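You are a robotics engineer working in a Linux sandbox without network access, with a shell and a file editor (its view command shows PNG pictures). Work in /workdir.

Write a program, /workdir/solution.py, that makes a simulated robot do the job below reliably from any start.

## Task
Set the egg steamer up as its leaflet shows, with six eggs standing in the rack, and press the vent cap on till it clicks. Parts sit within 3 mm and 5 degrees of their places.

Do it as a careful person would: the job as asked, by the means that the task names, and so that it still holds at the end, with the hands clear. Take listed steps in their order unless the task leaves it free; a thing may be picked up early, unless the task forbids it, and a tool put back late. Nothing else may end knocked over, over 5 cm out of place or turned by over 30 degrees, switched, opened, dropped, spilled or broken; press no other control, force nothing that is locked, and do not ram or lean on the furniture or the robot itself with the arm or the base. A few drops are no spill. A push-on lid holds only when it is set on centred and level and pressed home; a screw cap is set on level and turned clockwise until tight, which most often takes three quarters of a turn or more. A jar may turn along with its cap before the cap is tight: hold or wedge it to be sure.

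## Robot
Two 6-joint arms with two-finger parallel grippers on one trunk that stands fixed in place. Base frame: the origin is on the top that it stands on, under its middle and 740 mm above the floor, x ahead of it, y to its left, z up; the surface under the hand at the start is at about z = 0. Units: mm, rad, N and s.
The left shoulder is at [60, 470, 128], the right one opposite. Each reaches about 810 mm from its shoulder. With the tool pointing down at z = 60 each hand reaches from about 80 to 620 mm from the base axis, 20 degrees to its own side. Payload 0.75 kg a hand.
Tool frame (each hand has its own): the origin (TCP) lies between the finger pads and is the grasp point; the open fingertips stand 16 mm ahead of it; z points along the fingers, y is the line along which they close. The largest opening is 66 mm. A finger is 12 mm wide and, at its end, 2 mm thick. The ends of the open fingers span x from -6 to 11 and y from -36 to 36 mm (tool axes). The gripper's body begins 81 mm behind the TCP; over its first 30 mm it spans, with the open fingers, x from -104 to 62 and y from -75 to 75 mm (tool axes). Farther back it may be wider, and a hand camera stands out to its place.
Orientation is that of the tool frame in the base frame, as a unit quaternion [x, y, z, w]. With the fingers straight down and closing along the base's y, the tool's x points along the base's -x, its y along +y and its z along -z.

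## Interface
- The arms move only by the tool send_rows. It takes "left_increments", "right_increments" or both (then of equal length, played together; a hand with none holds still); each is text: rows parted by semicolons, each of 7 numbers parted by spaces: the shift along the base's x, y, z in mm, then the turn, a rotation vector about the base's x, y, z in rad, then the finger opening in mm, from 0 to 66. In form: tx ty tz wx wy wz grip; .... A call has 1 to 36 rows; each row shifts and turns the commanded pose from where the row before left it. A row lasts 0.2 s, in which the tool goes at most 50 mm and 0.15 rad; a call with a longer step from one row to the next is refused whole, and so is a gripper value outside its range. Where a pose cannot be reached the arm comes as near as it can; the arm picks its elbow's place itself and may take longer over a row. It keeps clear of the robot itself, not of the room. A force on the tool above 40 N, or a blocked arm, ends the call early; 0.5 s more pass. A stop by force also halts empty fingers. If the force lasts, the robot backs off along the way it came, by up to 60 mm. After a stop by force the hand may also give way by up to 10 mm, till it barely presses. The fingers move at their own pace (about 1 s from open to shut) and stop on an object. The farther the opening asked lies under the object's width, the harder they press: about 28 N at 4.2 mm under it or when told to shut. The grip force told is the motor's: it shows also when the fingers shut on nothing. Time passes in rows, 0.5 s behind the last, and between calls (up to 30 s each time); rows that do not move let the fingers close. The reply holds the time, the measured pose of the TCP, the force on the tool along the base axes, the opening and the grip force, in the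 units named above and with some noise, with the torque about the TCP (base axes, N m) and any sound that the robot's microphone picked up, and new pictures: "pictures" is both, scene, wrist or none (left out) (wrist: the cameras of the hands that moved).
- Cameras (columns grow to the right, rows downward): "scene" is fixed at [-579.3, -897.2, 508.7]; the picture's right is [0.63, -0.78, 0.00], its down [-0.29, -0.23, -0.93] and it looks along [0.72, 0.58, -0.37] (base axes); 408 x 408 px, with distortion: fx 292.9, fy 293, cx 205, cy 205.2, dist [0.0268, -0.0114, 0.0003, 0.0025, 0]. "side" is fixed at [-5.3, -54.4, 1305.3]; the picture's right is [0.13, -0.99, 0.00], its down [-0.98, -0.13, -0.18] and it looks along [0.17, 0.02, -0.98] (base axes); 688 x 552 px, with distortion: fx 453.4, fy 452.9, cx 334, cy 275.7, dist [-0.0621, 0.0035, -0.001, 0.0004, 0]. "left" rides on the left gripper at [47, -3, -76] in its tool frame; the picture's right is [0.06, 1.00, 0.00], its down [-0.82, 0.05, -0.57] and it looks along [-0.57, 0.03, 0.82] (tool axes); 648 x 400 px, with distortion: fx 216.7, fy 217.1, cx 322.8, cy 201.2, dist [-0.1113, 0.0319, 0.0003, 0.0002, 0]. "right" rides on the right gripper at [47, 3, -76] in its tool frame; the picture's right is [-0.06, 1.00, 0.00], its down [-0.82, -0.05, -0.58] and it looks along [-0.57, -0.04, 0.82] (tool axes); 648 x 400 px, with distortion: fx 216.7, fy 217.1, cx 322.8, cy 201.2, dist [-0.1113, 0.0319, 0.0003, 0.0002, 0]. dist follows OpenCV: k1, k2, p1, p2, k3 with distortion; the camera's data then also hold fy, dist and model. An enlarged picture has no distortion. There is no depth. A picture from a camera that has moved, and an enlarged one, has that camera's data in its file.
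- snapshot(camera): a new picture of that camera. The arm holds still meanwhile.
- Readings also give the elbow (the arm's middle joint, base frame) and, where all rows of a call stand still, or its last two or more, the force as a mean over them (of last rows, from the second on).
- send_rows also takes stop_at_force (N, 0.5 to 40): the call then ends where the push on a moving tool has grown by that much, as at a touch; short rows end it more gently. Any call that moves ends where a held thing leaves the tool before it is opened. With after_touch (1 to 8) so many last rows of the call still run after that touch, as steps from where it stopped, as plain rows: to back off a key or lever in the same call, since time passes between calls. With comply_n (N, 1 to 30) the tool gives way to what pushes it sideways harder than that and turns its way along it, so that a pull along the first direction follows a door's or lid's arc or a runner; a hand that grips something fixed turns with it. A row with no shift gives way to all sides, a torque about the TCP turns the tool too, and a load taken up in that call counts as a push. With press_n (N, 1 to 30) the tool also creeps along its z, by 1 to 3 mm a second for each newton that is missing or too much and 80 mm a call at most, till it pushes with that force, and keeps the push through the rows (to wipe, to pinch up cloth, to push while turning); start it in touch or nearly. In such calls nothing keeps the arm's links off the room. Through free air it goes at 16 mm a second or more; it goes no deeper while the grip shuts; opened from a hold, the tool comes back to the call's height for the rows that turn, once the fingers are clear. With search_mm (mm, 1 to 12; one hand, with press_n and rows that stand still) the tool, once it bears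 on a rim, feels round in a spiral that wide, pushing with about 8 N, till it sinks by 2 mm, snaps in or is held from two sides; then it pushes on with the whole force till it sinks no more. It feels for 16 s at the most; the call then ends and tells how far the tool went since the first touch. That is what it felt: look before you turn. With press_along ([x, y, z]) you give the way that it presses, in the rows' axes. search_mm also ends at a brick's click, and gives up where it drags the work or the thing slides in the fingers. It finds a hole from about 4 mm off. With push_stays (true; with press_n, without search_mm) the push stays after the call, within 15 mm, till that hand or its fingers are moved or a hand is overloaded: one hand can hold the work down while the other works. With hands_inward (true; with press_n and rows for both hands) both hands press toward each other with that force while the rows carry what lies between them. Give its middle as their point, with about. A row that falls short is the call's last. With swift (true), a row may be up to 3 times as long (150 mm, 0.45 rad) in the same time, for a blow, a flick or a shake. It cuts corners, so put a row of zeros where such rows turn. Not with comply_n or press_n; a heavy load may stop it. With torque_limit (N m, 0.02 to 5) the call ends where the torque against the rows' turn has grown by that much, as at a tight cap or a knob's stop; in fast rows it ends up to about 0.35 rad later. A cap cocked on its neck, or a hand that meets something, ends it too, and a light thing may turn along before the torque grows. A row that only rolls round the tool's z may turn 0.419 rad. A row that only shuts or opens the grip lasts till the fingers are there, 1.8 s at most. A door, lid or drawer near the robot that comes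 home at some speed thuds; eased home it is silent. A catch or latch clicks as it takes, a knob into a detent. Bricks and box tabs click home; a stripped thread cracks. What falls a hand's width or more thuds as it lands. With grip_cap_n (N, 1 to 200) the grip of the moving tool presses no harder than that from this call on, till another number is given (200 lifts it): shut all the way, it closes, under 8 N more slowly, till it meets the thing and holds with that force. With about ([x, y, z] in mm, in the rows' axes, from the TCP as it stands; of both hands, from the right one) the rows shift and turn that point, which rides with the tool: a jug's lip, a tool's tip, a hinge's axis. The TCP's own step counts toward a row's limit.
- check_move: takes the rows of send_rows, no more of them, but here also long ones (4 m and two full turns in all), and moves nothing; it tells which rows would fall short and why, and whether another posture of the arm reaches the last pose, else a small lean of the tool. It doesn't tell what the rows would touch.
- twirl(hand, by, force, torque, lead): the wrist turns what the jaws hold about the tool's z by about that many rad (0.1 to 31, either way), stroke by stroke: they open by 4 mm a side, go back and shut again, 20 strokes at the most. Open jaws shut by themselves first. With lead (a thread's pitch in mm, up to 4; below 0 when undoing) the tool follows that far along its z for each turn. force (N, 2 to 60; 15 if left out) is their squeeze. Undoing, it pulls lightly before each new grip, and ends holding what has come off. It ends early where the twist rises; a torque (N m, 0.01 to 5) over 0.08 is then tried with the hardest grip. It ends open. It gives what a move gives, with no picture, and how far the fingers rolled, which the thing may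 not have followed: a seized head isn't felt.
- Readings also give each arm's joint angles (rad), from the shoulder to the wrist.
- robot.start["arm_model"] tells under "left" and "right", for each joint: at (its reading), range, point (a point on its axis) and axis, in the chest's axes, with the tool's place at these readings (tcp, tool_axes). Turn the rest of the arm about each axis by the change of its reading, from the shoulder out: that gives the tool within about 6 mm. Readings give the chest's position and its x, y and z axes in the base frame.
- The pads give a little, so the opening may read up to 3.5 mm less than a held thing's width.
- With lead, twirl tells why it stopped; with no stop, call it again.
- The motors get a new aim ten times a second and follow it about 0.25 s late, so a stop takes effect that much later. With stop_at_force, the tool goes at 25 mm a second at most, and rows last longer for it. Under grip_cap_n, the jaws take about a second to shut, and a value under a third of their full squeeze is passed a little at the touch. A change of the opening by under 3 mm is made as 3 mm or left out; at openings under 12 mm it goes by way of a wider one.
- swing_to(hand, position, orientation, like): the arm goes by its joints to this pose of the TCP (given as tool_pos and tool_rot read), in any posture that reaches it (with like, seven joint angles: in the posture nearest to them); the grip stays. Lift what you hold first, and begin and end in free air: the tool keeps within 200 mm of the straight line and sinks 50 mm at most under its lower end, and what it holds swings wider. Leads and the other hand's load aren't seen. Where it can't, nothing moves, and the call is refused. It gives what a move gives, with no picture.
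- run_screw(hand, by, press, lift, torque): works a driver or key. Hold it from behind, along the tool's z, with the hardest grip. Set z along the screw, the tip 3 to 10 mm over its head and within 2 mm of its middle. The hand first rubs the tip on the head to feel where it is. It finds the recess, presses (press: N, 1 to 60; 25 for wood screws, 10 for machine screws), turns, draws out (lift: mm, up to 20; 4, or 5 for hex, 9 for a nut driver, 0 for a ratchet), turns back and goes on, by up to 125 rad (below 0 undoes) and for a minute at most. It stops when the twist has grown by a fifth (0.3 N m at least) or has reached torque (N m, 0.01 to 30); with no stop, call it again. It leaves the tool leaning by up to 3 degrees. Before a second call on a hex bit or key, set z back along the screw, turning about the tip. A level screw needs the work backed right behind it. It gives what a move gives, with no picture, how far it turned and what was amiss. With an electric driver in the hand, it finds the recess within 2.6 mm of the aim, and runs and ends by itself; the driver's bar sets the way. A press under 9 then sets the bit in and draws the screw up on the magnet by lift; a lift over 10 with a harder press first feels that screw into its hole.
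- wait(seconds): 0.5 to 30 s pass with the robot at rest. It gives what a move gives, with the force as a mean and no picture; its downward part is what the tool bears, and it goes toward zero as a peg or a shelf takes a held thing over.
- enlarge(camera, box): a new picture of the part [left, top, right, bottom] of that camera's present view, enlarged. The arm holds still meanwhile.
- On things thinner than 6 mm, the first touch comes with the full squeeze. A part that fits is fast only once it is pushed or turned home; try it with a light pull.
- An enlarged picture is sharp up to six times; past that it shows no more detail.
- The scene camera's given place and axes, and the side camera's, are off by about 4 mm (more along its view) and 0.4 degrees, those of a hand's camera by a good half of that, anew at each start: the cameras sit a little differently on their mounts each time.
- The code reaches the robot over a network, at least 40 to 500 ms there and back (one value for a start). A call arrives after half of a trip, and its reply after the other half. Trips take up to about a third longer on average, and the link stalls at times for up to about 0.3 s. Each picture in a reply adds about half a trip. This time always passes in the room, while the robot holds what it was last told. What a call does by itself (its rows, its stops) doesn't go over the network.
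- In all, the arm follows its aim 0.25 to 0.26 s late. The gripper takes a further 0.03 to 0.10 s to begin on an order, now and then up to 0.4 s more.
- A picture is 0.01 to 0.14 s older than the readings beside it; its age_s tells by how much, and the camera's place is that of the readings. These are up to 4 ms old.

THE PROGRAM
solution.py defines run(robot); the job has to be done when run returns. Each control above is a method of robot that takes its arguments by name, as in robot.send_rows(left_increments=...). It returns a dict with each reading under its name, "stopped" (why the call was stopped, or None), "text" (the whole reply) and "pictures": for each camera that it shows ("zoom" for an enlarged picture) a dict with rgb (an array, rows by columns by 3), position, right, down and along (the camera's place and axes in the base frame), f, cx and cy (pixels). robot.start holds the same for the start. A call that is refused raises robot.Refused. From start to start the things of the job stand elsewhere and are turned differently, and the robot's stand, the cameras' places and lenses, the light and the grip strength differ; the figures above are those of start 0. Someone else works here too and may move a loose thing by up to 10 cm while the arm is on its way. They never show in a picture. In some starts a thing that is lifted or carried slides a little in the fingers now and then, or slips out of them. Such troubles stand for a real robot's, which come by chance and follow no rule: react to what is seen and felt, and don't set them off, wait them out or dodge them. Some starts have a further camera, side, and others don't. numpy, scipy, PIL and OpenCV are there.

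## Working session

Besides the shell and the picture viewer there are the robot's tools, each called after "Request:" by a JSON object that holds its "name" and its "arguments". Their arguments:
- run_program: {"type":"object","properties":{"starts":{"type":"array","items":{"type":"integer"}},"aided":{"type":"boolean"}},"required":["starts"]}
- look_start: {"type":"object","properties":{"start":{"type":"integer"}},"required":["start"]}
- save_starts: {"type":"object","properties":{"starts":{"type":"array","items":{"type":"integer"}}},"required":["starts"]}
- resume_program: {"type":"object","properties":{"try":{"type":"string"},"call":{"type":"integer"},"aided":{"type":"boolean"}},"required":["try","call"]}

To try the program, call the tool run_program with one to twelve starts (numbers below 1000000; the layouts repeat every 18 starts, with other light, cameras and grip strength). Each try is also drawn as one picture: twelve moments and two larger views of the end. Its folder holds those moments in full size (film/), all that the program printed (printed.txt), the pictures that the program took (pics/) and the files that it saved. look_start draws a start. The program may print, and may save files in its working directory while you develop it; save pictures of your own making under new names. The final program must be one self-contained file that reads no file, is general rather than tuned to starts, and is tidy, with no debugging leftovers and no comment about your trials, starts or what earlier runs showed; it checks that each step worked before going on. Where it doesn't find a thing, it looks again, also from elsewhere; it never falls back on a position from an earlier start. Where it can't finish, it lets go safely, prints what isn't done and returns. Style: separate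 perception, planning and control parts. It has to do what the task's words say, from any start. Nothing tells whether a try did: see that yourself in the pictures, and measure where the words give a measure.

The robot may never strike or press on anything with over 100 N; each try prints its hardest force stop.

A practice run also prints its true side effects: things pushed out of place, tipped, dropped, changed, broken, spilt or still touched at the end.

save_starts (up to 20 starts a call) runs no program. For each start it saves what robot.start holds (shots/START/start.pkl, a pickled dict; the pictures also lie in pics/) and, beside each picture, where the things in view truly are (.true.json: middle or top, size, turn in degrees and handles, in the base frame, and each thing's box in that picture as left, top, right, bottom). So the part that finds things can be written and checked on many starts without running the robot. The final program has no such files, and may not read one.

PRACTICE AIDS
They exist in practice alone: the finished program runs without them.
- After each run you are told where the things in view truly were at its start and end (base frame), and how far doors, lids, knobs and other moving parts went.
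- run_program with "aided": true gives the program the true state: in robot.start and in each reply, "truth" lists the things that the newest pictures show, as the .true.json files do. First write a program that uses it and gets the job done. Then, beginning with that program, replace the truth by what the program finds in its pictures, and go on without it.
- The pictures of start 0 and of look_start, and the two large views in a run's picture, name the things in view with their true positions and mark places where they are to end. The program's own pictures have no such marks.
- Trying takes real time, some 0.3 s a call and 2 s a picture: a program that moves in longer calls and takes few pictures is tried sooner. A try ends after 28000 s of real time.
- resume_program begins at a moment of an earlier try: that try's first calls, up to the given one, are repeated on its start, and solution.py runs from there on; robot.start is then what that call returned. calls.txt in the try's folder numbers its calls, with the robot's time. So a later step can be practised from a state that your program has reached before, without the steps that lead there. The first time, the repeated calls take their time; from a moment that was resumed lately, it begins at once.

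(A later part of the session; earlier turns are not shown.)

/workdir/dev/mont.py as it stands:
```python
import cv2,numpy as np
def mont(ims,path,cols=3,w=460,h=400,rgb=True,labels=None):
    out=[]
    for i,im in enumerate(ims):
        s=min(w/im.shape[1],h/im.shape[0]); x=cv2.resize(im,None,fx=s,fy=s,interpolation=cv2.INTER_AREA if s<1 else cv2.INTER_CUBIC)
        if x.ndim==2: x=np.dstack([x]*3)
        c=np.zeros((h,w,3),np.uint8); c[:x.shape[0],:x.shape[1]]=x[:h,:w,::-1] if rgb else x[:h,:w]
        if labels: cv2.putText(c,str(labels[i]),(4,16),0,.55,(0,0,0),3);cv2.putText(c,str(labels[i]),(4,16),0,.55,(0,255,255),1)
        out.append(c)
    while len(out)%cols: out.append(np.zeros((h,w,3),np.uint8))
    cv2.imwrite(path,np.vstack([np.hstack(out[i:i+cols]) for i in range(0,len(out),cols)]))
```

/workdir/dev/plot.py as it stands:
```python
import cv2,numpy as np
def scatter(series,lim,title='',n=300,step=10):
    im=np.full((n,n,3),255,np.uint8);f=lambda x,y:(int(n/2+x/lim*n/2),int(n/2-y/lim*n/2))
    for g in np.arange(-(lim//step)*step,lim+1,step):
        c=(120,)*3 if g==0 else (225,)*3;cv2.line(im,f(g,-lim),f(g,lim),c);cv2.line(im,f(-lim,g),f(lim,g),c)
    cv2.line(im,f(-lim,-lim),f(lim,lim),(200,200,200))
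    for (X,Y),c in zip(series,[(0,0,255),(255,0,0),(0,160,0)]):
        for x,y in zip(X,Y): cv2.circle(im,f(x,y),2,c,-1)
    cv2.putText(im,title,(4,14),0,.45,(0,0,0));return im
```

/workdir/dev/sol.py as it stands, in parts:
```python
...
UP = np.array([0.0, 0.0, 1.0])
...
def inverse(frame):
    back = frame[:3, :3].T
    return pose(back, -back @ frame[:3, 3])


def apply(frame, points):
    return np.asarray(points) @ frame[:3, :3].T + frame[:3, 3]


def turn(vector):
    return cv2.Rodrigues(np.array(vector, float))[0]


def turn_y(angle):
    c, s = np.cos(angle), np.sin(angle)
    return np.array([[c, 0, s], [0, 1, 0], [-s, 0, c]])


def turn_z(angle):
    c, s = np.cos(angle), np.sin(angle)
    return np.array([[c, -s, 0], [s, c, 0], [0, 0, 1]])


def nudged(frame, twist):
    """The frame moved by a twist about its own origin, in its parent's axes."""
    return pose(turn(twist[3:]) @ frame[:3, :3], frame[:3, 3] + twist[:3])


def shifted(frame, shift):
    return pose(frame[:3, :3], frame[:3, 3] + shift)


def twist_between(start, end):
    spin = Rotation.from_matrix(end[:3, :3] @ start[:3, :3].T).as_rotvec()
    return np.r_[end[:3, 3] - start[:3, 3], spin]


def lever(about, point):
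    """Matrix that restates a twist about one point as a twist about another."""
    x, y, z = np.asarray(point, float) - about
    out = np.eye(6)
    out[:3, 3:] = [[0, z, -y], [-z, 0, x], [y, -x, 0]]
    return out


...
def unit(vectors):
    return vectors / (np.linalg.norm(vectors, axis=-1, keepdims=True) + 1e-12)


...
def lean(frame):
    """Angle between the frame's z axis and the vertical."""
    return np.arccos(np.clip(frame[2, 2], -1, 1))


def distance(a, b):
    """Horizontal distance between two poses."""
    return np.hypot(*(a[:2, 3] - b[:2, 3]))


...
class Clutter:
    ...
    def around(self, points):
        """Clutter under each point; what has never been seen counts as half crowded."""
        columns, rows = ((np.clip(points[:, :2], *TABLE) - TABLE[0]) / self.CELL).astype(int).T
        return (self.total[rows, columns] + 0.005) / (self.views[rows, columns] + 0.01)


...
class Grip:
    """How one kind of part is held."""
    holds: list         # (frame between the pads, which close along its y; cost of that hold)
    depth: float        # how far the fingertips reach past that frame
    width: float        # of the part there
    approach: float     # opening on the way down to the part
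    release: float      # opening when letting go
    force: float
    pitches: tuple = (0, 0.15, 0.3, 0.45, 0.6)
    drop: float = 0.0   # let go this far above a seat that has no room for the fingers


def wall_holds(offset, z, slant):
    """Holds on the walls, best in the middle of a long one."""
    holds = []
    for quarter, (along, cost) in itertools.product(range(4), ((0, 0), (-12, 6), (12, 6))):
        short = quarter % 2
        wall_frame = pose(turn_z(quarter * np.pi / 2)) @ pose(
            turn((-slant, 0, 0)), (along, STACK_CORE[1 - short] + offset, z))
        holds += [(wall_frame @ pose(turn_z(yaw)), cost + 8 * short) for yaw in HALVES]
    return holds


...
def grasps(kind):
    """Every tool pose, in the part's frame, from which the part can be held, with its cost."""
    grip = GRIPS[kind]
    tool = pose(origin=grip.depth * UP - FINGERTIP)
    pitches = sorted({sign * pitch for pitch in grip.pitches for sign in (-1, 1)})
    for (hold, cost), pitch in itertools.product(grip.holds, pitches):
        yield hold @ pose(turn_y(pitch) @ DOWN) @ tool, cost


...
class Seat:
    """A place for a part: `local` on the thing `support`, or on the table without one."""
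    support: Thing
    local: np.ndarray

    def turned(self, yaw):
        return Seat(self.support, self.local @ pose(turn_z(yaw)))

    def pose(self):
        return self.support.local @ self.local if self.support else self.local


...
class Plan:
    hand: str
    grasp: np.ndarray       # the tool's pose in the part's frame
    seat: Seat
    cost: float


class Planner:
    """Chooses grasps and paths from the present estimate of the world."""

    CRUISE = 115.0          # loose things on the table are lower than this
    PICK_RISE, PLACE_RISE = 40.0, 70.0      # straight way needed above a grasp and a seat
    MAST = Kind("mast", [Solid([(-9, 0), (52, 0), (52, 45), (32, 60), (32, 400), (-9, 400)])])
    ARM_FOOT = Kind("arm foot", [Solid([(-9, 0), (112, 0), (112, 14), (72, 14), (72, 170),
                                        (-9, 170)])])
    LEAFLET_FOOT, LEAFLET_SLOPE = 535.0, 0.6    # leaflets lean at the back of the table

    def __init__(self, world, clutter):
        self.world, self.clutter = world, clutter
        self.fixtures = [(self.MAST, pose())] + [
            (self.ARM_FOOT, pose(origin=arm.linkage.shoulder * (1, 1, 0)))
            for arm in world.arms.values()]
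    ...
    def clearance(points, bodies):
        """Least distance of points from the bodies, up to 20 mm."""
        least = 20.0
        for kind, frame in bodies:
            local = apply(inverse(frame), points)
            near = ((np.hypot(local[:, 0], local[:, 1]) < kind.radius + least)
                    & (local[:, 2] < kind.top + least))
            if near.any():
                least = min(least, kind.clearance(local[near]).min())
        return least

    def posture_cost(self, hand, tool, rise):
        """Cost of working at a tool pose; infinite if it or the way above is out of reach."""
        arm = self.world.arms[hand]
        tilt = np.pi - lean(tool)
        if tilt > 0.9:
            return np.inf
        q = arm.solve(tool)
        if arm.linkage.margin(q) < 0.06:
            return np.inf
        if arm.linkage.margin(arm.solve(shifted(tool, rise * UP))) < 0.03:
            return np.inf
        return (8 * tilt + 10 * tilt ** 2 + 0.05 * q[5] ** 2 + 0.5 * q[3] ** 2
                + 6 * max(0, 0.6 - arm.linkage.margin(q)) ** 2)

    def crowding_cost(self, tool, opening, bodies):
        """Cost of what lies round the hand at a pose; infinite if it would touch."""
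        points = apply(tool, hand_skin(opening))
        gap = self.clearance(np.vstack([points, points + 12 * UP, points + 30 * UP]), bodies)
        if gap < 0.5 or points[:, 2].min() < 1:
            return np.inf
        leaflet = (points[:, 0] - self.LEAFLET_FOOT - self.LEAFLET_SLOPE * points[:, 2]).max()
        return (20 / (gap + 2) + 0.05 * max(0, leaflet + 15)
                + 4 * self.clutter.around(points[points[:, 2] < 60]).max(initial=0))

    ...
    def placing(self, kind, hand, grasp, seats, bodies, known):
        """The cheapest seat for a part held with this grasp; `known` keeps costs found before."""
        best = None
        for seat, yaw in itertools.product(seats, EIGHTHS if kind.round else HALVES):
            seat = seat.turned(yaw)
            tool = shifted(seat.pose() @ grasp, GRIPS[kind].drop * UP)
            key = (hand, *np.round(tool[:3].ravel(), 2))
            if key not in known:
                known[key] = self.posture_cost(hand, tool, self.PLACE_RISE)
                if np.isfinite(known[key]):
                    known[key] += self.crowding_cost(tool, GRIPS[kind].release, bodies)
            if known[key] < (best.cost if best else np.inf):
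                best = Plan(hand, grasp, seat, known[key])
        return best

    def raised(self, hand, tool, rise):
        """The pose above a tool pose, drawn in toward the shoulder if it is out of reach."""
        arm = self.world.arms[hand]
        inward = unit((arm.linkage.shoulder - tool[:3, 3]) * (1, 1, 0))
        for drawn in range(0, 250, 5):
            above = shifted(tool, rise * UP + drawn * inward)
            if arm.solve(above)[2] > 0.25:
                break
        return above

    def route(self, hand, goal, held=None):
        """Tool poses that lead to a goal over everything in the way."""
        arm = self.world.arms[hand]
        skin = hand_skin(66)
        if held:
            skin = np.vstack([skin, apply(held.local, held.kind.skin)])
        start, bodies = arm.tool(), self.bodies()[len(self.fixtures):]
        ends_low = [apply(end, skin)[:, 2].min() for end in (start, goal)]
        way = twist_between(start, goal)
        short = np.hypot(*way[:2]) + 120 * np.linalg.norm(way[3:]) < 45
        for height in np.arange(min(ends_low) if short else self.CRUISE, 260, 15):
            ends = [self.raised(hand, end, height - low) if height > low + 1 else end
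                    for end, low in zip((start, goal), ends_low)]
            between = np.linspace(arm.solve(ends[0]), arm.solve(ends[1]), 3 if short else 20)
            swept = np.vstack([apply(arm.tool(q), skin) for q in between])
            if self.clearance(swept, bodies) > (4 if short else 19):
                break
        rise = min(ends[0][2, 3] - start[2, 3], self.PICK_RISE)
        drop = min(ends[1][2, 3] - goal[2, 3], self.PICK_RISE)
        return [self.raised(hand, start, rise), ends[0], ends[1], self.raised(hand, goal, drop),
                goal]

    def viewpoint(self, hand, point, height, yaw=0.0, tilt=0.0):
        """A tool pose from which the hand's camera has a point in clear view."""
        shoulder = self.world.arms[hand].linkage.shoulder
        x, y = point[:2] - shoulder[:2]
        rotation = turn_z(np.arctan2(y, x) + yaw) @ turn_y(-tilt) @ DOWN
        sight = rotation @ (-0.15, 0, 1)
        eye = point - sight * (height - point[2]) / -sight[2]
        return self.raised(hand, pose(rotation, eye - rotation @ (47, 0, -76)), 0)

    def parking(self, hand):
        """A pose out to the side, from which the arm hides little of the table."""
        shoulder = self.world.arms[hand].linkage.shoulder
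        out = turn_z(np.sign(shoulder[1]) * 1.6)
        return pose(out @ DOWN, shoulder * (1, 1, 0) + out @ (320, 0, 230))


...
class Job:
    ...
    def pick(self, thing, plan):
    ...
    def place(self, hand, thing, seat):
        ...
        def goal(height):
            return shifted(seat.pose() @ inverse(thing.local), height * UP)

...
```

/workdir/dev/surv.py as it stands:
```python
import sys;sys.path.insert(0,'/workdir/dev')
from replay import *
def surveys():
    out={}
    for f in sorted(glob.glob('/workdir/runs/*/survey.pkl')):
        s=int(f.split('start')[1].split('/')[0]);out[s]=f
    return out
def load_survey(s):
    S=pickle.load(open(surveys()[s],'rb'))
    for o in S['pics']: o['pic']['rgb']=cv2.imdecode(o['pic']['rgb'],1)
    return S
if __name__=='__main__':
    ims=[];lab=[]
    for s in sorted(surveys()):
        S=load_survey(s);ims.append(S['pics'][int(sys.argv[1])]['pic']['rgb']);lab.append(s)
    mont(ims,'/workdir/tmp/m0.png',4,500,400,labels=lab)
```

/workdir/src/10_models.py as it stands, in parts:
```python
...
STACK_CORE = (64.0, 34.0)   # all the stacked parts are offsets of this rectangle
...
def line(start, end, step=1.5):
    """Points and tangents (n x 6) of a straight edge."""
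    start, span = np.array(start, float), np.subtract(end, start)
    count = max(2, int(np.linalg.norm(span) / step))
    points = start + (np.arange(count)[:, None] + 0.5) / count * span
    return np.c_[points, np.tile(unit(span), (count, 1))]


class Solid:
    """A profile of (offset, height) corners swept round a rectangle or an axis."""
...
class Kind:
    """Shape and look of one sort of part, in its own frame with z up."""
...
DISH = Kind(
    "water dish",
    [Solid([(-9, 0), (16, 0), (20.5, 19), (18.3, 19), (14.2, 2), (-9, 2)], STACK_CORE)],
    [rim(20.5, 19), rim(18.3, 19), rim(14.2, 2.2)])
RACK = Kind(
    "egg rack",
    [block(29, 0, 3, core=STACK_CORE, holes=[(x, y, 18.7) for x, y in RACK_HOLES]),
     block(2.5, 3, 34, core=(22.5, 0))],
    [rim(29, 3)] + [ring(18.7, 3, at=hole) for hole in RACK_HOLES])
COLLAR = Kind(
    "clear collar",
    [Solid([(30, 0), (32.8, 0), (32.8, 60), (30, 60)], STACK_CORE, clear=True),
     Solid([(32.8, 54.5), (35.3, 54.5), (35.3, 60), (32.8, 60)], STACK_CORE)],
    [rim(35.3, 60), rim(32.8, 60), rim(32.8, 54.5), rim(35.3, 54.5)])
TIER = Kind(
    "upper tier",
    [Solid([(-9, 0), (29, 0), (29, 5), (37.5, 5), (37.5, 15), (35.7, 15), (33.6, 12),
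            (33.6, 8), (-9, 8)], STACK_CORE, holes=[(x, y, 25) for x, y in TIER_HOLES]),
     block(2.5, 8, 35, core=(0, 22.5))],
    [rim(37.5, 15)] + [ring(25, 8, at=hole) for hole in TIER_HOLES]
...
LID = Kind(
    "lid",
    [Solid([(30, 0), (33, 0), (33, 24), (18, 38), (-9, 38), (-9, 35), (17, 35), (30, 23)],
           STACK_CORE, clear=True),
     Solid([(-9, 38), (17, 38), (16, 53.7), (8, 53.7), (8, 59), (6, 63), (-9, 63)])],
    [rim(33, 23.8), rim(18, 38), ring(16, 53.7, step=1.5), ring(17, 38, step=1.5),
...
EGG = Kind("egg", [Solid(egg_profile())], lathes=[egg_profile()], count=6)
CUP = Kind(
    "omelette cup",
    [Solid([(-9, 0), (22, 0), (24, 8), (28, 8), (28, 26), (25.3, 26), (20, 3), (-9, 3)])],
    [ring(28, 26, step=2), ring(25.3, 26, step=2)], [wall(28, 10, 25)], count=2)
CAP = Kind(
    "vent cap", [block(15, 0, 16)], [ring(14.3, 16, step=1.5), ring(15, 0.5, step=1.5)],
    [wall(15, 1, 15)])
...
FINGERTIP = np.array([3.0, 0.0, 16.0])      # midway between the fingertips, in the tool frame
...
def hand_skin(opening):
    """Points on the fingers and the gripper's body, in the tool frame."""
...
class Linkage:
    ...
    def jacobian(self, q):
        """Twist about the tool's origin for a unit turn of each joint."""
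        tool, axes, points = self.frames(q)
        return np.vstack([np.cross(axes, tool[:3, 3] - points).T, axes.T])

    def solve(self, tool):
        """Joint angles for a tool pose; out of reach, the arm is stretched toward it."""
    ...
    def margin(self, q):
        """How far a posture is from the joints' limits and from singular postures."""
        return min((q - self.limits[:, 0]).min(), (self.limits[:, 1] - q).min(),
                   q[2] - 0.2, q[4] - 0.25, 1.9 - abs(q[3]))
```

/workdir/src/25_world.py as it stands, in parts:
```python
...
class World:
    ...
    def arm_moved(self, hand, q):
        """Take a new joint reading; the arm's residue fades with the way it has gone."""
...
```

View /workdir/start0/pics/000_side.png

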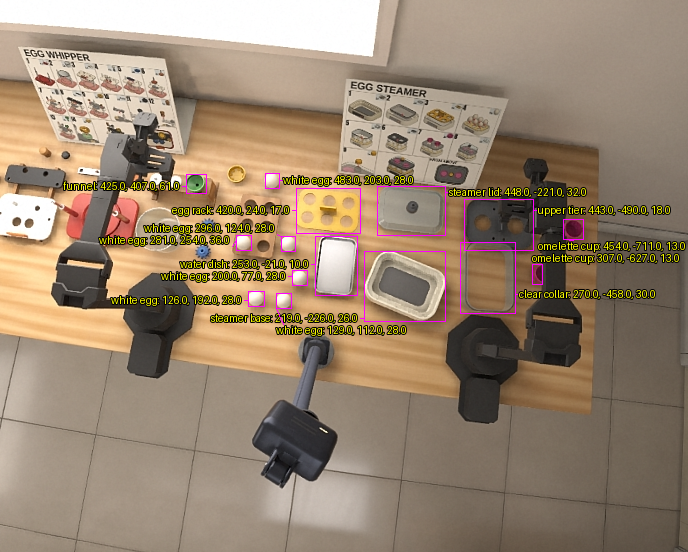

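```bash
cd /workdir && ls runs/002* runs/002*/pics runs/004*/pics runs/004* | head -60; ls tmp; cat runs/012_start3/printed.txt | head -70
```

```text
runs/002_start0:
calls.txt
film
film.png
pics
printed.txt
solution.py

runs/002_start0/pics:
000_left.json
000_left.png
000_right.json
000_right.png
000_scene.json
000_scene.png
000_side.json
000_side.png
001_zoom.json
001_zoom.png
002_zoom.json
002_zoom.png
003_zoom.json
003_zoom.png
004_zoom.json
004_zoom.png
005_zoom.json
005_zoom.png
006_zoom.json
006_zoom.png
007_zoom.json
007_zoom.png
008_zoom.json
008_zoom.png

runs/004_start1:
calls.txt
film
film.png
pics
printed.txt
solution.py

runs/004_start1/pics:
000_left.json
000_left.png
000_right.json
000_right.png
000_scene.json
000_scene.png
000_side.json
000_side.png
074_left.json
074_left.png
076_left.json
076_left.png
077_left.json
077_left.png
a.png
a_clear_collar.png
a_egg_rack.png
a_steamer_base.png
a_steamer_lid.png
a_upper_tier.png
a_water_dish.png
b.png
c1.py
clear collar.pkl
d1.pkl
d1.py
d2.py
egg rack.pkl
err_007_start12.pkl
err_007_start3.pkl
f1.py
f2.py
ims.pkl
m0.png
m1.png
m1.py
m2.png
o1
o2
p1.py
p2.py
r1.py
scenes1.png
scenes2.png
sides0.png
sides1.png
sides2.png
steamer base.pkl
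steamer lid.pkl
t1.py
t2.py
t3.py
t4.py
t5.py
t6.py
t7.py
t8.py
upper tier.pkl
v1.py
v2.py
w1.py
water dish.pkl
water dish left 15.9 12
egg rack left 1.9 69
egg left 4.0 105
egg left 4.1 143
egg left 4.0 185
egg left 4.2 225
egg left 4.4 265
egg left 8.9 300
clear collar right 2.7 345
upper tier right 2.3 407
omelette cup right 6.6 447
omelette cup right 3.0 491
lid right 8.6 531
vent cap right 6.0 569
cpu 43
```

```bash
cd /workdir && python3 -c "
import sys;sys.path.insert(0,'dev')
from mont import mont
import cv2,glob
fs=sorted(glob.glob('runs/002_start0/pics/00[1-8]_zoom.png'))
mont([cv2.imread(f) for f in fs[:6]],'tmp/m0.png',3,640,560,rgb=False)
"
```

```text
(no output)
```

View /workdir/tmp/m0.png

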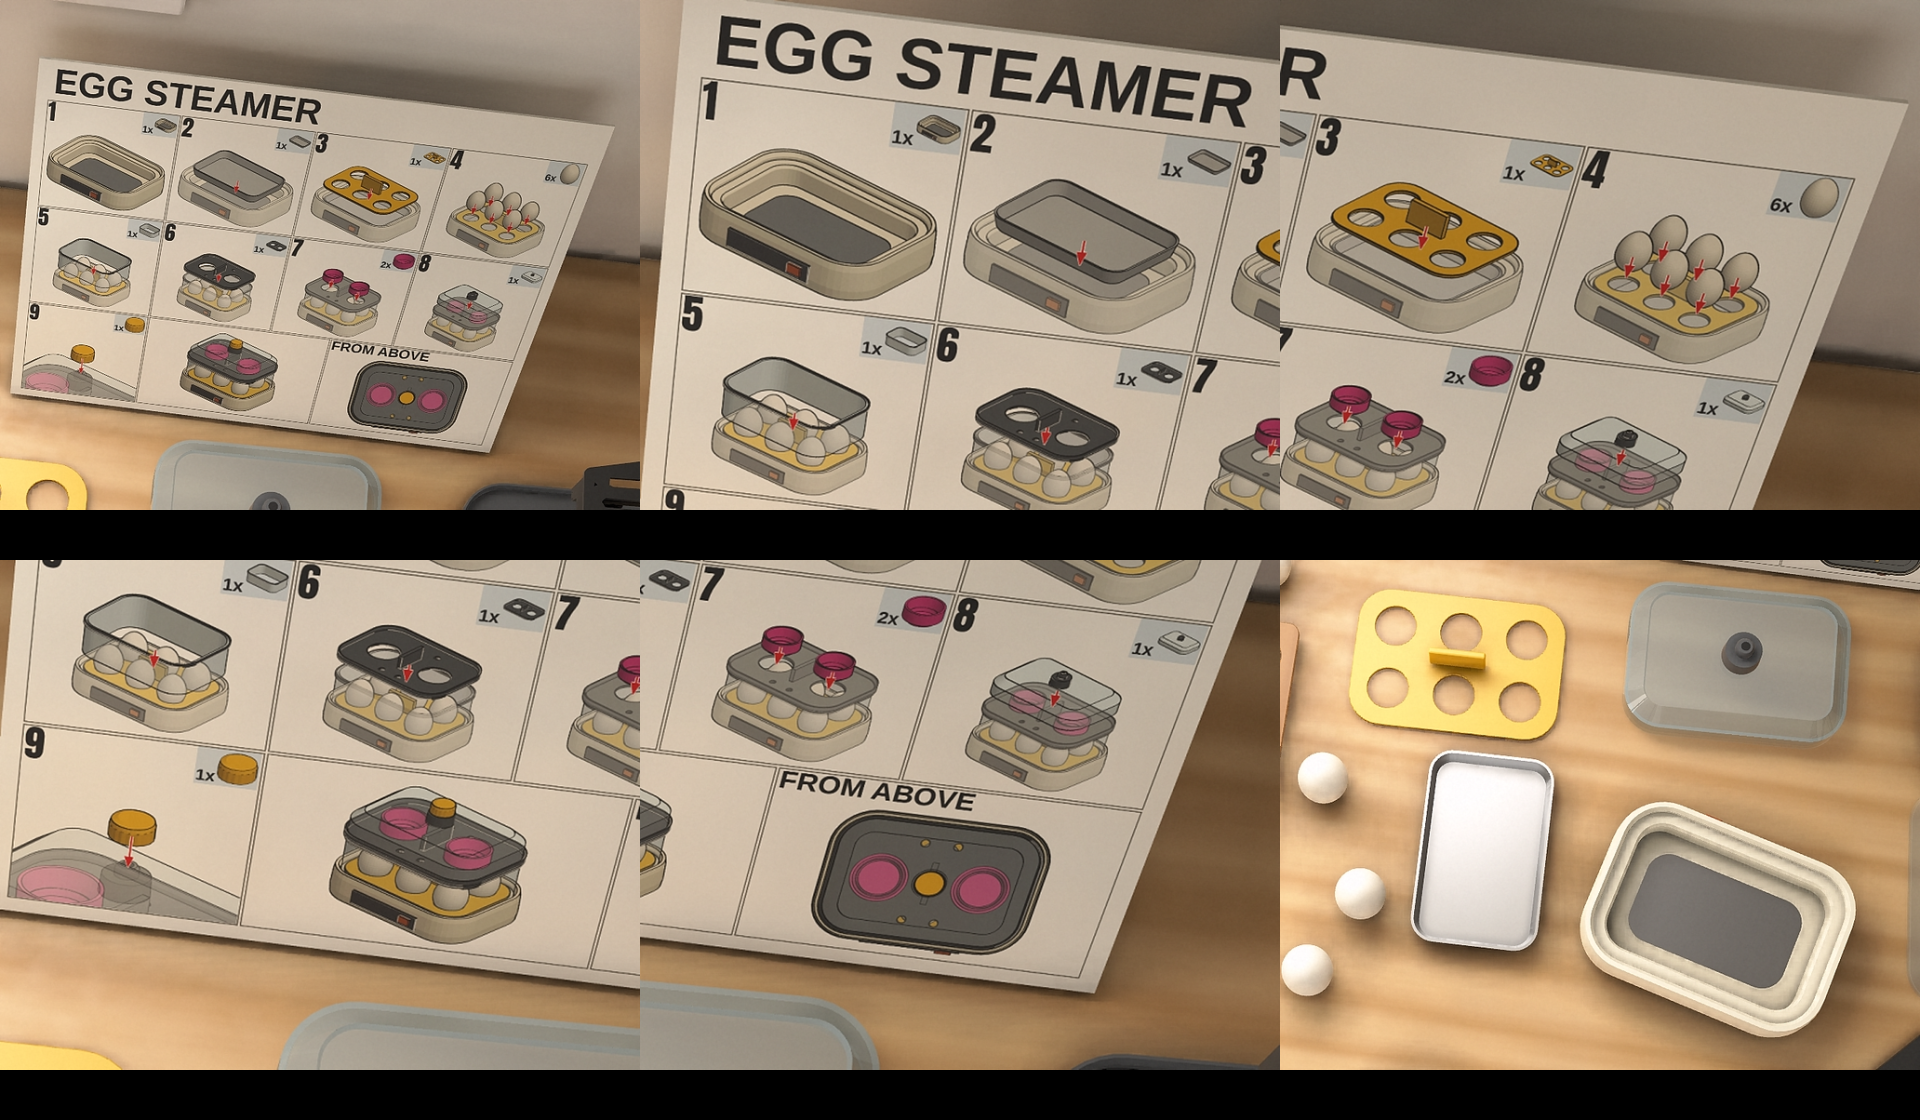

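```bash
cd /workdir && df -h . | tail -1 && du -sh runs/012_start3 && python3 --version && cat tmp/m1.py | head -40 && OMP_NUM_THREADS=1 timeout 560 python3 tmp/d2.py wrist 0 1 2 4
```

```text
/dev/vda        252G  2.6G   79G   4% /
79M	runs/012_start3
Python 3.13.15
import pickle,numpy as np,sys,glob;sys.path.insert(0,'/workdir/dev')
from plot import *;from mont import mont
np.set_printoptions(suppress=True,precision=1,linewidth=200)
M=[m for r in sys.argv[1:] for f in glob.glob(f'/workdir/runs/{r}*/moves.pkl') for m in pickle.load(open(f,'rb'))]
a1=[];a2=[]
for j in range(6):
    A=[]
    for a,b in zip(M,M[1:]):
        if a['h']!=b['h'] or np.linalg.norm(b['way'][:3])>12 or b['stop'] or a['stop']: continue
        A.append(((b['c']-b['c0'])[j]*1e3,(b['q']-b['q0'])[j]*1e3,np.sign((a['c']-a['c0'])[j])==np.sign((b['c']-b['c0'])[j]),(b['goal']-b['q0'])[j]*1e3))
    A=np.array(A);s=A[:,2]>0;lim=40 if j in(1,2) else 25
    a1.append(scatter([A[s][:,[0,1]].T,A[~s][:,[0,1]].T],lim,'j%d dq vs dc (blue same dir)'%j));a2.append(scatter([A[s][:,[3,1]].T,A[~s][:,[3,1]].T],lim,'dq vs wanted'))
    z=np.abs(A[:,0])<.3
    print(j,'same',np.mean((A[s,1]-A[s,0])*np.sign(A[s,0])).round(1),np.std(A[s,1]-A[s,0]).round(1),'flip',np.mean((A[~s,1]-A[~s,0])*np.sign(A[~s,0])).round(1),np.std((A[~s,1]-A[~s,0])*np.sign(A[~s,0])).round(1),'still',A[z,1])
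mont(a1+a2,'/workdir/tmp/m0.png',6,300,300)
s0 44s FALSE egg [444. 488.  21.]; FALSE egg [443. 560.  21.]; FALSE egg [697. 721.  22.]; FALSE clear collar [ 552. -148.    0.]; miss clear collar [ 270. -458.] []; miss egg [281. 254.] []; miss egg [200.  77.] ['0.91']; miss egg [129. 112.] ['0.91']; miss vent cap [ 113. -638.] [];  maxerr 561 worst true 0.15 egg rack best false 0.72 egg
s1 59s lying [414. 404.  23.] [ 0.78 -0.58 -0.24]; miss clear collar [ 223. -231.] ['0.48']; miss omelette cup [ 181. -395.] []; miss omelette cup [ 466. -451.] ['0.60', '0.59']; miss egg [284. 448.] []; miss egg [116. 298.] ['0.52'];  maxerr 12 worst true 0.42 egg best false 0.48 clear collar
s2 48s FALSE egg [441. 492.  21.]; FALSE egg [434. 556.  22.]; miss clear collar [ 252. -451.] []; miss omelette cup [ 138. -646.] []; miss omelette cup [ 289. -665.] ['0.62']; miss egg [282. 267.] ['0.91']; miss egg [ 95. 206.] ['0.91'];  maxerr 287 worst true 0.17 egg rack best false 0.76 egg
s4 47s FALSE egg [470. 369.  25.]; FALSE egg [477. 652.  21.]; FALSE egg rack [405. 225.  -0.]; FALSE egg [481. 693.  20.]; FALSE steamer base [221.  15.   0.]; FALSE lid [432.  -9.   1.]; FALSE clear collar [ 143. -254.   -0.]; FALSE upper tier [ 412. -264.   -0.]; FALSE vent cap [ 372. -426.   -0.]; miss steamer base [243.58   1.09] []; miss water dish [ 85. 216.] []; miss egg rack [427. 234.] []; miss clear collar [ 197. -274.] []; miss upper tier [ 443. -261.] []; miss omelette cup [ 281. -518.] []; miss omelette cup [ 572. -479.] ['0.32']; miss lid [455.   0.] ['0.55']; miss egg [493. 402.] []; miss egg [273. 386.] []; miss egg [ 82. 345.] []; miss vent cap [ 407. -423.] ['0.61'];  maxerr 291 worst true 0.22 omelette cup best false 0.84 egg rack
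```

```bash
cd /workdir && cat > src/40_planning.py <<'EOF'
# =============================================================================
# Planning
# =============================================================================

DOWN = turn_y(np.pi)
ALL_ROUND = tuple(np.arange(24) * np.pi / 12)
HALVES = (0.0, np.pi)
QUARTERS = (np.pi / 2, -np.pi / 2)


@dataclass
class Grip:
    """How one kind of part is held."""
    holds: list         # (frame between the pads, which close along its y; cost of that hold)
    depth: float        # how far the fingertips reach past that frame
    width: float        # the opening that is read while the part is held
    approach: float     # opening on the way down to the part
    release: float      # opening when letting go
    force: float = 200
    pitches: tuple = (0, 0.15, 0.3, 0.45, 0.6)
    drop: float = 0.0   # a seat that has no room for the fingers is approached no closer

    def fits(self, opening):
        return opening > 0.35 * self.width and abs(opening - self.width) < 3 + 0.08 * self.width


def wall_holds(offset, z, slant):
    """Holds on the walls, best in the middle of a long one."""
    holds = []
    for quarter, (along, cost) in itertools.product(range(4), ((0, 0), (-12, 6), (12, 6))):
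        short = quarter % 2
        wall_frame = pose(turn_z(quarter * np.pi / 2)) @ pose(
            turn((-slant, 0, 0)), (along, STACK_CORE[1 - short] + offset, z))
        holds += [(wall_frame @ pose(turn_z(yaw)), cost + 8 * short) for yaw in HALVES]
    return holds


def centre_holds(z, yaws):
    return [(pose(turn_z(yaw), z * UP), 0) for yaw in yaws]


GRIPS = {
    DISH: Grip(wall_holds(18.5, 15, 0.24), 4, 1.6, 14, 13, drop=15.5),
    RACK: Grip(centre_holds(22, HALVES), 8, 5, 36, 24),
    EGG: Grip(centre_holds(0, ALL_ROUND), 8, 41.5, 60, 51, 12, (0, 0.2, 0.4, 0.6, 0.8)),
    COLLAR: Grip(wall_holds(31.5, 45, 0.0), 8, 2.7, 28, 16),
    TIER: Grip(centre_holds(24, QUARTERS), 8, 5, 36, 24),
    CUP: Grip(centre_holds(20, ALL_ROUND), 6, 55, 66, 64, 3),
    LID: Grip(centre_holds(46, ALL_ROUND), 5, 32.4, 54, 48),
    CAP: Grip(centre_holds(9, ALL_ROUND), 5, 29, 52, 44, drop=5.0),
}


def grasps(kind):
    """Every tool pose, in the part's frame, from which the part can be held, with its cost."""
    grip = GRIPS[kind]
    tool = pose(origin=grip.depth * UP - FINGERTIP)
    pitches = sorted({sign * pitch for pitch in grip.pitches for sign in (-1, 1)})
    for (hold, cost), pitch in itertools.product(grip.holds, pitches):
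        yield hold @ pose(turn_y(pitch) @ DOWN) @ tool, cost


@dataclass
class Seat:
    """A place for a part: `local` on the thing `support`, or on the table without one."""
    support: Thing
    local: np.ndarray

    def turned(self, yaw):
        return Seat(self.support, self.local @ pose(turn_z(yaw)))

    def pose(self):
        return self.support.pose() @ self.local if self.support else self.local

    def drop(self, kind):
        return GRIPS[kind].drop if self.support else 0.0


@dataclass
class Plan:
    hand: str
    grasp: np.ndarray       # the tool's pose in the part's frame
    seat: Seat
    cost: float


class Planner:
    """Chooses grasps and paths from the present estimate of the world."""

    CRUISE = 110.0          # loose things on the table are lower than this
    PICK_RISE, PLACE_RISE = 40.0, 70.0      # straight way needed above a grasp and a seat
    RELAY_COST = 16.0       # of putting a part down for the other hand to take
    MAST = Kind("mast", [Solid([(-9, 0), (52, 0), (52, 45), (32, 60), (32, 400), (-9, 400)])])
    ARM_FOOT = Kind("arm foot", [Solid([(-9, 0), (112, 0), (112, 14), (72, 14), (72, 170),
                                        (-9, 170)])])
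    LEAFLET_FOOT, LEAFLET_SLOPE = 535.0, 0.6    # leaflets lean at the back of the table

    def __init__(self, world, clutter):
        self.world, self.clutter = world, clutter
        self.fixtures = [(self.MAST, pose())] + [
            (self.ARM_FOOT, pose(origin=arm.linkage.shoulder * (1, 1, 0)))
            for arm in world.arms.values()]
        self.bad_grasps = []    # tool poses at which picking has failed

    # ---- costs

    def bodies(self, but=None):
        return self.fixtures + [(thing.kind, thing.pose()) for thing in self.world.things
                                if thing is not but and not thing.holder]

    @staticmethod
    def clearance(points, bodies):
        """Least distance of points from the bodies, up to 20 mm."""
        least = 20.0
        for kind, frame in bodies:
            local = apply(inverse(frame), points)
            near = ((np.hypot(local[:, 0], local[:, 1]) < kind.radius + least)
                    & (local[:, 2] < kind.top + least))
            if near.any():
                least = min(least, kind.clearance(local[near]).min())
        return least

    def posture_cost(self, hand, tool, rise):
        """Cost of working at a tool pose; infinite if it or the way above is out of reach."""
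        arm = self.world.arms[hand]
        tilt = np.pi - lean(tool)
        if tilt > 0.9:
            return np.inf
        q = arm.solve(tool)
        if arm.linkage.margin(q) < 0.06:
            return np.inf
        if arm.linkage.margin(arm.solve(shifted(tool, rise * UP))) < 0.03:
            return np.inf
        return (8 * tilt + 10 * tilt ** 2 + 0.05 * q[5] ** 2 + 0.5 * q[3] ** 2
                + 6 * max(0, 0.6 - arm.linkage.margin(q)) ** 2)

    def crowding_cost(self, tool, opening, bodies):
        """Cost of what lies round the hand at a pose; infinite if it would touch."""
        points = apply(tool, hand_skin(opening))
        gap = self.clearance(np.vstack([points, points + 12 * UP, points + 30 * UP]), bodies)
        if gap < 0.5 or points[:, 2].min() < 1:
            return np.inf
        leaflet = (points[:, 0] - self.LEAFLET_FOOT - self.LEAFLET_SLOPE * points[:, 2]).max()
        clutter = self.clutter.around(points) * np.clip((self.CRUISE - points[:, 2]) / 50, 0, 1)
        return (20 / (gap + 2) + 0.05 * max(0, leaflet + 15)
                + 2 * clutter.max() + 8 * clutter.mean())

    def repeat_cost(self, tool):
        return sum(6 * (np.abs(twist_between(tool, bad) / np.repeat([25, 0.5], 3)).max() < 1)
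                   for bad in self.bad_grasps)

    # ---- grasps and seats

    def next_move(self, things, seat, working):
        """(thing, plan) for the part that is easiest to bring to a seat, or toward it."""
        moves = []
        for thing in sorted(things, key=lambda thing: distance(thing.pose(), seat.pose()))[:3]:
            plan = self.transfer(thing, [seat], {hand: 3 * (hand != working)
                                                 for hand in self.world.arms})
            if not plan or plan.cost > self.RELAY_COST + 6:
                plan = min(filter(None, (plan, self.relay(thing, seat))), default=None,
                           key=lambda plan: plan.cost)
            if plan:
                moves.append((thing, plan))
            if plan and plan.cost < 8:
                break
        return min(moves, default=(None, None), key=lambda move: move[1].cost)

    def relay(self, thing, seat):
        """A plan to put a thing down where the hand that is nearest to its seat can take it."""
        arms = self.world.arms
        taker, giver = sorted(arms, key=lambda hand: np.linalg.norm(
            arms[hand].linkage.shoulder - seat.pose()[:3, 3]))
        if self.reach_cost(taker, thing.pose()[:3, 3]) < 3:
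            giver = taker
        spots = self.free_spots(thing, {giver, taker})
        return self.transfer(thing, spots, {giver: self.RELAY_COST})

    def reach_cost(self, hand, point):
        """Cost of taking something at a point, with the fingers leaning as far as is needed."""
        x, y = point[:2] - self.world.arms[hand].linkage.shoulder[:2]
        outward = turn_z(np.arctan2(y, x))
        return min(self.posture_cost(hand, pose(outward @ turn_y(-tilt) @ DOWN, point), self.PLACE_RISE)
                   for tilt in (0, 0.3, 0.6))

    def free_spots(self, thing, hands):
        """The best few seats on the bare table that all the given hands can reach."""
        kind, bodies, spots = thing.kind, self.bodies(thing), []
        for x, y in itertools.product(np.arange(100, 480, 25), np.arange(-700, 701, 25)):
            cost = sum(self.reach_cost(hand, np.array([x, y, 35.0])) for hand in hands)
            for yaw in (0.0, np.pi / 2)[:2 - kind.round] if np.isfinite(cost) else ():
                frame = pose(turn_z(yaw), (x, y, -kind.bottom))
                area = apply(frame, np.vstack([kind.skin * (share, share, 1) for share in (0.5, 1)]))
                rim_points = area + 22 * unit((area - frame[:3, 3]) * (1, 1, 0))
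                if self.clearance(area, bodies) > 12:
                    spots.append((cost + 30 * self.clutter.around(np.vstack([area, rim_points])).max()
                                  - 0.2 * self.clearance(rim_points, bodies)
                                  + 0.005 * distance(frame, thing.pose()), frame))
        return [Seat(None, frame) for _, frame in sorted(spots, key=lambda spot: spot[0])[:3]]

    def transfer(self, thing, seats, hands):
        """The cheapest way to put a thing on one of the seats; `hands` gives each hand's cost."""
        kind, frame, bodies = thing.kind, thing.pose(), self.bodies(thing)
        picks = []
        for hand, (grasp, cost) in itertools.product(hands, grasps(kind)):
            tool = frame @ grasp
            if abs(tool[2, 1]) < 0.3:
                cost += hands[hand] + self.posture_cost(hand, tool, self.PICK_RISE)
                picks.append((cost + self.repeat_cost(tool) + 20 * tool[2, 1] ** 2, hand, grasp))
        best, known = None, {}
        for cost, hand, grasp in sorted(picks, key=lambda pick: pick[0]):
            if not cost < (best.cost if best else np.inf):
                break
            cost += self.crowding_cost(frame @ grasp, GRIPS[kind].approach, bodies)
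            plan = np.isfinite(cost) and self.placing(kind, hand, grasp, seats, bodies, known)
            if plan and (best is None or cost + plan.cost < best.cost):
                best = Plan(hand, grasp, plan.seat, cost + plan.cost)
        return best

    def placing(self, kind, hand, grasp, seats, bodies, known, extra=0.0):
        """The cheapest seat for a part held with this grasp; `known` keeps costs found before."""
        best = None
        for seat, yaw in itertools.product(seats, ALL_ROUND if kind.round else HALVES):
            seat = seat.turned(yaw)
            tool = shifted(seat.pose() @ grasp, (seat.drop(kind) + 1 + extra) * UP)
            key = (hand, *np.round(tool[:3].ravel(), 2))
            if key not in known:
                known[key] = self.posture_cost(hand, tool, self.PLACE_RISE)
                if np.isfinite(known[key]):
                    known[key] += self.crowding_cost(tool, GRIPS[kind].release, bodies)
            if known[key] < (best.cost if best else np.inf):
                best = Plan(hand, grasp, seat, known[key])
        return best

    def setting_down(self, hand, thing, seats):
        """(seat, height above it at which to let go) for a thing as it is now held, or None."""
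        for extra in (0.0, 2.0, 4.0):
            plan = self.placing(thing.kind, hand, inverse(thing.local), seats, self.bodies(), {}, extra)
            if plan:
                return plan.seat, plan.seat.drop(thing.kind) + 1 + extra
        return None

    # ---- paths

    def raised(self, hand, tool, rise):
        """The pose above a tool pose, drawn in toward the shoulder if it is out of reach."""
        arm = self.world.arms[hand]
        inward = unit((arm.linkage.shoulder - tool[:3, 3]) * (1, 1, 0))
        for drawn in range(0, 250, 5):
            above = shifted(tool, rise * UP + drawn * inward)
            if arm.solve(above)[2] > 0.22:
                break
        return above

    def kept_out(self, hand, tool, radius):
        """The pose pushed out to at least `radius` from the arm's own foot."""
        outward = (tool[:3, 3] - self.world.arms[hand].linkage.shoulder) * (1, 1, 0)
        return shifted(tool, unit(outward) * max(0, radius - np.linalg.norm(outward)))

    def route(self, hand, goal):
        """Tool poses that lead to a goal over everything in the way."""
        arm, held = self.world.arms[hand], self.world.held()
        skin = hand_skin(66)
        if held and held.holder is arm:
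            skin = np.vstack([skin, apply(held.local, held.kind.skin)])
        start, bodies = arm.tool(), self.bodies()
        lows = [apply(end, skin)[:, 2].min() for end in (start, goal)]
        way = twist_between(start, goal)
        short = np.hypot(*way[:2]) + 120 * np.linalg.norm(way[3:]) < 45
        lowest = min(lows) if short else np.clip(0 if held else max(lows), self.CRUISE, 190)
        best = None
        for height, radius in itertools.product(np.arange(lowest, max(lowest + 1, 260), 15), (0, 320)):
            ends = [self.raised(hand, end, height - low) if height > low + 1 else end
                    for end, low in zip((start, goal), lows)]
            turns = [self.kept_out(hand, end, radius) for end in ends]
            between = np.linspace(arm.solve(turns[0]), arm.solve(turns[1]), 3 if short else 20)
            gap = self.clearance(np.vstack([apply(arm.tool(q), skin) for q in between]), bodies)
            if best is None or gap > best[0] + 2:
                best = gap, [ends[0], *turns, ends[1]]
            if gap > (4 if short else 17):
                break
        over = best[1]
        rise, sink = (min(above[2, 3] - end[2, 3], self.PICK_RISE)
                      for above, end in ((over[0], start), (over[-1], goal)))
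        return [self.raised(hand, start, rise), *over, self.raised(hand, goal, sink), goal]

    def viewpoint(self, hand, point, height, yaw=0.0, tilt=0.0):
        """A tool pose from which the hand's camera has a point in clear view."""
        shoulder = self.world.arms[hand].linkage.shoulder
        x, y = point[:2] - shoulder[:2]
        rotation = turn_z(np.arctan2(y, x) + yaw) @ turn_y(-tilt) @ DOWN
        sight = rotation @ (-0.22, 0, 1)
        eye = point - sight * (height - point[2]) / -sight[2]
        tool = pose(rotation, eye - rotation @ self.world.arms[hand].camera_seat[:3, 3])
        return self.raised(hand, self.kept_out(hand, tool, 190), 0)

    def scan_points(self, near):
        """(hand, point) pairs from which the hands' cameras cover the table, nearest first."""
        shoulders = {hand: arm.linkage.shoulder for hand, arm in self.world.arms.items()}
        rings = ((420, (-1.15, -0.45, 0.3)), (200, (-1.2, 0.0, 1.2)), (590, (-0.75, 0.05)))
        points = []
        for hand in sorted(shoulders, key=lambda hand: np.linalg.norm(shoulders[hand] - near)):
            side = np.sign(shoulders[hand][1])
            own = [shoulders[hand] * (1, 1, 0) + turn_z(side * angle) @ (radius, 0, 0)
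                   for radius, angles in rings for angle in angles]
            points += [(hand, point) for point in sorted(own, key=lambda p: np.linalg.norm(p - near))]
        return points

    def parking(self, hand):
        """A pose out to the side, from which the arm hides little of the table."""
        shoulder = self.world.arms[hand].linkage.shoulder
        out = turn_z(np.sign(shoulder[1]) * 1.6)
        return pose(out @ DOWN, shoulder * (1, 1, 0) + out @ (320, 0, 230))


EOF
cat > src/50_control.py <<'EOF'
# =============================================================================
# Control
# =============================================================================

class Mishap(Exception):
    """A step went wrong in a way that another try may mend."""


class Hand:
    """Moves one arm by joint angles, making up for the friction in its joints.

    A joint stays put until its command has crossed a dead band, so each aim lies
    half that band beyond the goal; `bias` is what else parts command and reading.
    """

    def __init__(self, robot, world, name):
        self.robot, self.world, self.name = robot, world, name
        self.arm = world.arms[name]
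        self.linkage = self.arm.linkage
        self.command, self.bias = self.arm.q.copy(), np.zeros(6)
        self.opening, self.clicks = 66.0, 0

    def read(self, reply):
        reading = pose(Rotation.from_quat(reply[self.name + "_tool_rot"]).as_matrix(),
                       reply[self.name + "_tool_pos"])
        self.world.arm_moved(self.name, self.linkage.solve(reading))
        self.arm.opening = reply[self.name + "_width"]
        self.clicks += "click" in reply["text"].lower()

    @staticmethod
    def dead_band(q):
        """Half the dead band of each joint; the shoulder's grows with its load."""
        load = abs(np.sin(q[1]) + 0.7 * np.sin(q[1] + q[2]))
        return 1e-3 * np.array([1.8, 6.0 + 6.0 * load, 5.3, 3.0, 3.0, 2.5])

    def send(self, commands, **options):
        """Play one row for each joint command; a call that is stopped is a mishap."""
        poses = [self.linkage.tool(q) for q in [self.command] + list(commands)]
        rows = [" ".join("%.5f" % value for value in (*twist_between(a, b), self.opening))
                for a, b in zip(poses, poses[1:])]
        for first in range(0, len(rows), 36):
            options[self.name + "_increments"] = ";".join(rows[first:first + 36])
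            try:
                reply = self.robot.send_rows(**options)
            except self.robot.Refused as refusal:
                raise Mishap("a move of the %s hand was refused: %s" % (self.name, refusal))
            self.read(reply)
            self.command = np.array(commands[:first + 36][-1])
            if reply["stopped"]:
                self.command, self.bias = self.arm.q.copy(), np.zeros(6)
                raise Mishap("the %s hand was stopped: %s" % (self.name, reply["stopped"]))

    def _paced(self, commands, pace):
        """Rows along a path of joint commands, easing in and out; pace in mm a row."""
        corners = [self.command] + list(commands)
        path = np.vstack([np.linspace(a, b, 12, endpoint=False)
                          for a, b in zip(corners, corners[1:])] + corners[-1:])
        poses = [self.linkage.tool(q) for q in path]
        steps = np.array([twist_between(a, b) for a, b in zip(poses, poses[1:])])
        sizes = np.maximum(np.linalg.norm(steps[:, :3], axis=1) / pace,
                           np.linalg.norm(steps[:, 3:], axis=1) / min(0.13, pace / 200))
        along = np.r_[0, np.cumsum(sizes + 1e-9)]
        if along[-1] < 0.4:
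            return path[-1:]
        speeds = np.r_[0.4, np.ones(int(np.ceil(max(0, along[-1] - 1.1)))), 0.55, 0.15]
        marks = np.cumsum(speeds) / speeds.sum() * along[-1]
        return np.transpose([np.interp(marks, along, joint) for joint in path.T])

    def _drive(self, path, pace):
        """Go through joint readings, and learn from where the joints come to rest."""
        last, aims, sense = self.arm.q, [], np.zeros(6)
        for q in path:
            moving = np.abs(q - last) > 0.0008
            sense = np.where(moving, np.sign(q - last), sense)
            aims.append(np.where(sense != 0, q + self.bias + sense * self.dead_band(q),
                                 self.command))
            last = np.where(moving, q, last)
        self.send(self._paced(aims, pace))
        slack = self.command - self.arm.q - sense * self.dead_band(self.arm.q)
        self.bias += 0.7 * np.clip(slack - self.bias, -0.008, 0.008) * (sense != 0)

    def follow(self, tools, pace):
        """Go through true tool poses."""
        self._drive([self.arm.solve(tool) for tool in tools], pace)

    def straight(self, goal, pace=15.0):
        """Go to a true tool pose along a straight line."""
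        start = self.arm.tool()
        way = twist_between(start, goal)
        shares = np.linspace(0, 1, 2 + int(np.linalg.norm(way[:3]) / 20))[1:]
        self.follow([nudged(start, share * way) for share in shares], pace)

    def settle(self, goal, across, up, tries, pace=15.0, point=(0, 0, 0), radius=30.0):
        """Go to a pose, and correct until a body of this `radius` round `point` (tool frame)
        is within `across` and `up` of its place. Returns the error that is left, in units
        of those limits."""
        weights = np.array([1, 1, across / up, 0, 0, 0.7 * radius]) / across
        weights[3:5] = radius / up
        for number in range(tries + 1):
            tool = self.arm.tool()
            scaled = weights[:, None] * lever(tool[:3, 3], apply(tool, point))
            error = scaled @ twist_between(tool, goal)
            left = max(np.hypot(*error[:2]), *np.abs(error[2:]))
            if left < 1 or number == tries:
                return left
            if np.linalg.norm(goal[:3, 3] - tool[:3, 3]) > 12:
                self.straight(goal, pace)
            else:
                self._drive([self.arm.q + self._trim(scaled, error)], pace)

    def _trim(self, scaled, error):
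        """The turns of as few joints as will do to take out a small weighted error."""
        slopes = scaled @ self.linkage.jacobian(self.arm.q)
        free = np.ones(6, bool)
        for _ in range(6):
            turns = np.zeros(6)
            used = slopes[:, free]
            turns[free] = np.linalg.solve(used.T @ used + 40.0 ** 2 * np.eye(free.sum()), used.T @ error)
            least = np.argmin(np.where(free, np.abs(turns), np.inf))
            if abs(turns[least]) > 0.0012 or free.sum() == 1:
                break
            free[least] = False
        return turns

    def set_fingers(self, opening, force=200):
        self.opening = opening
        self.send([self.command], grip_cap_n=force)

    def press(self, force):
        """Push straight down with a force for some seconds, then ease off."""
        self.send([self.command] * 15, press_n=force, press_along=[0, 0, -1])
        self.command, self.bias = self.arm.q.copy(), np.zeros(6)


EOF
```

```text
(no output)
```

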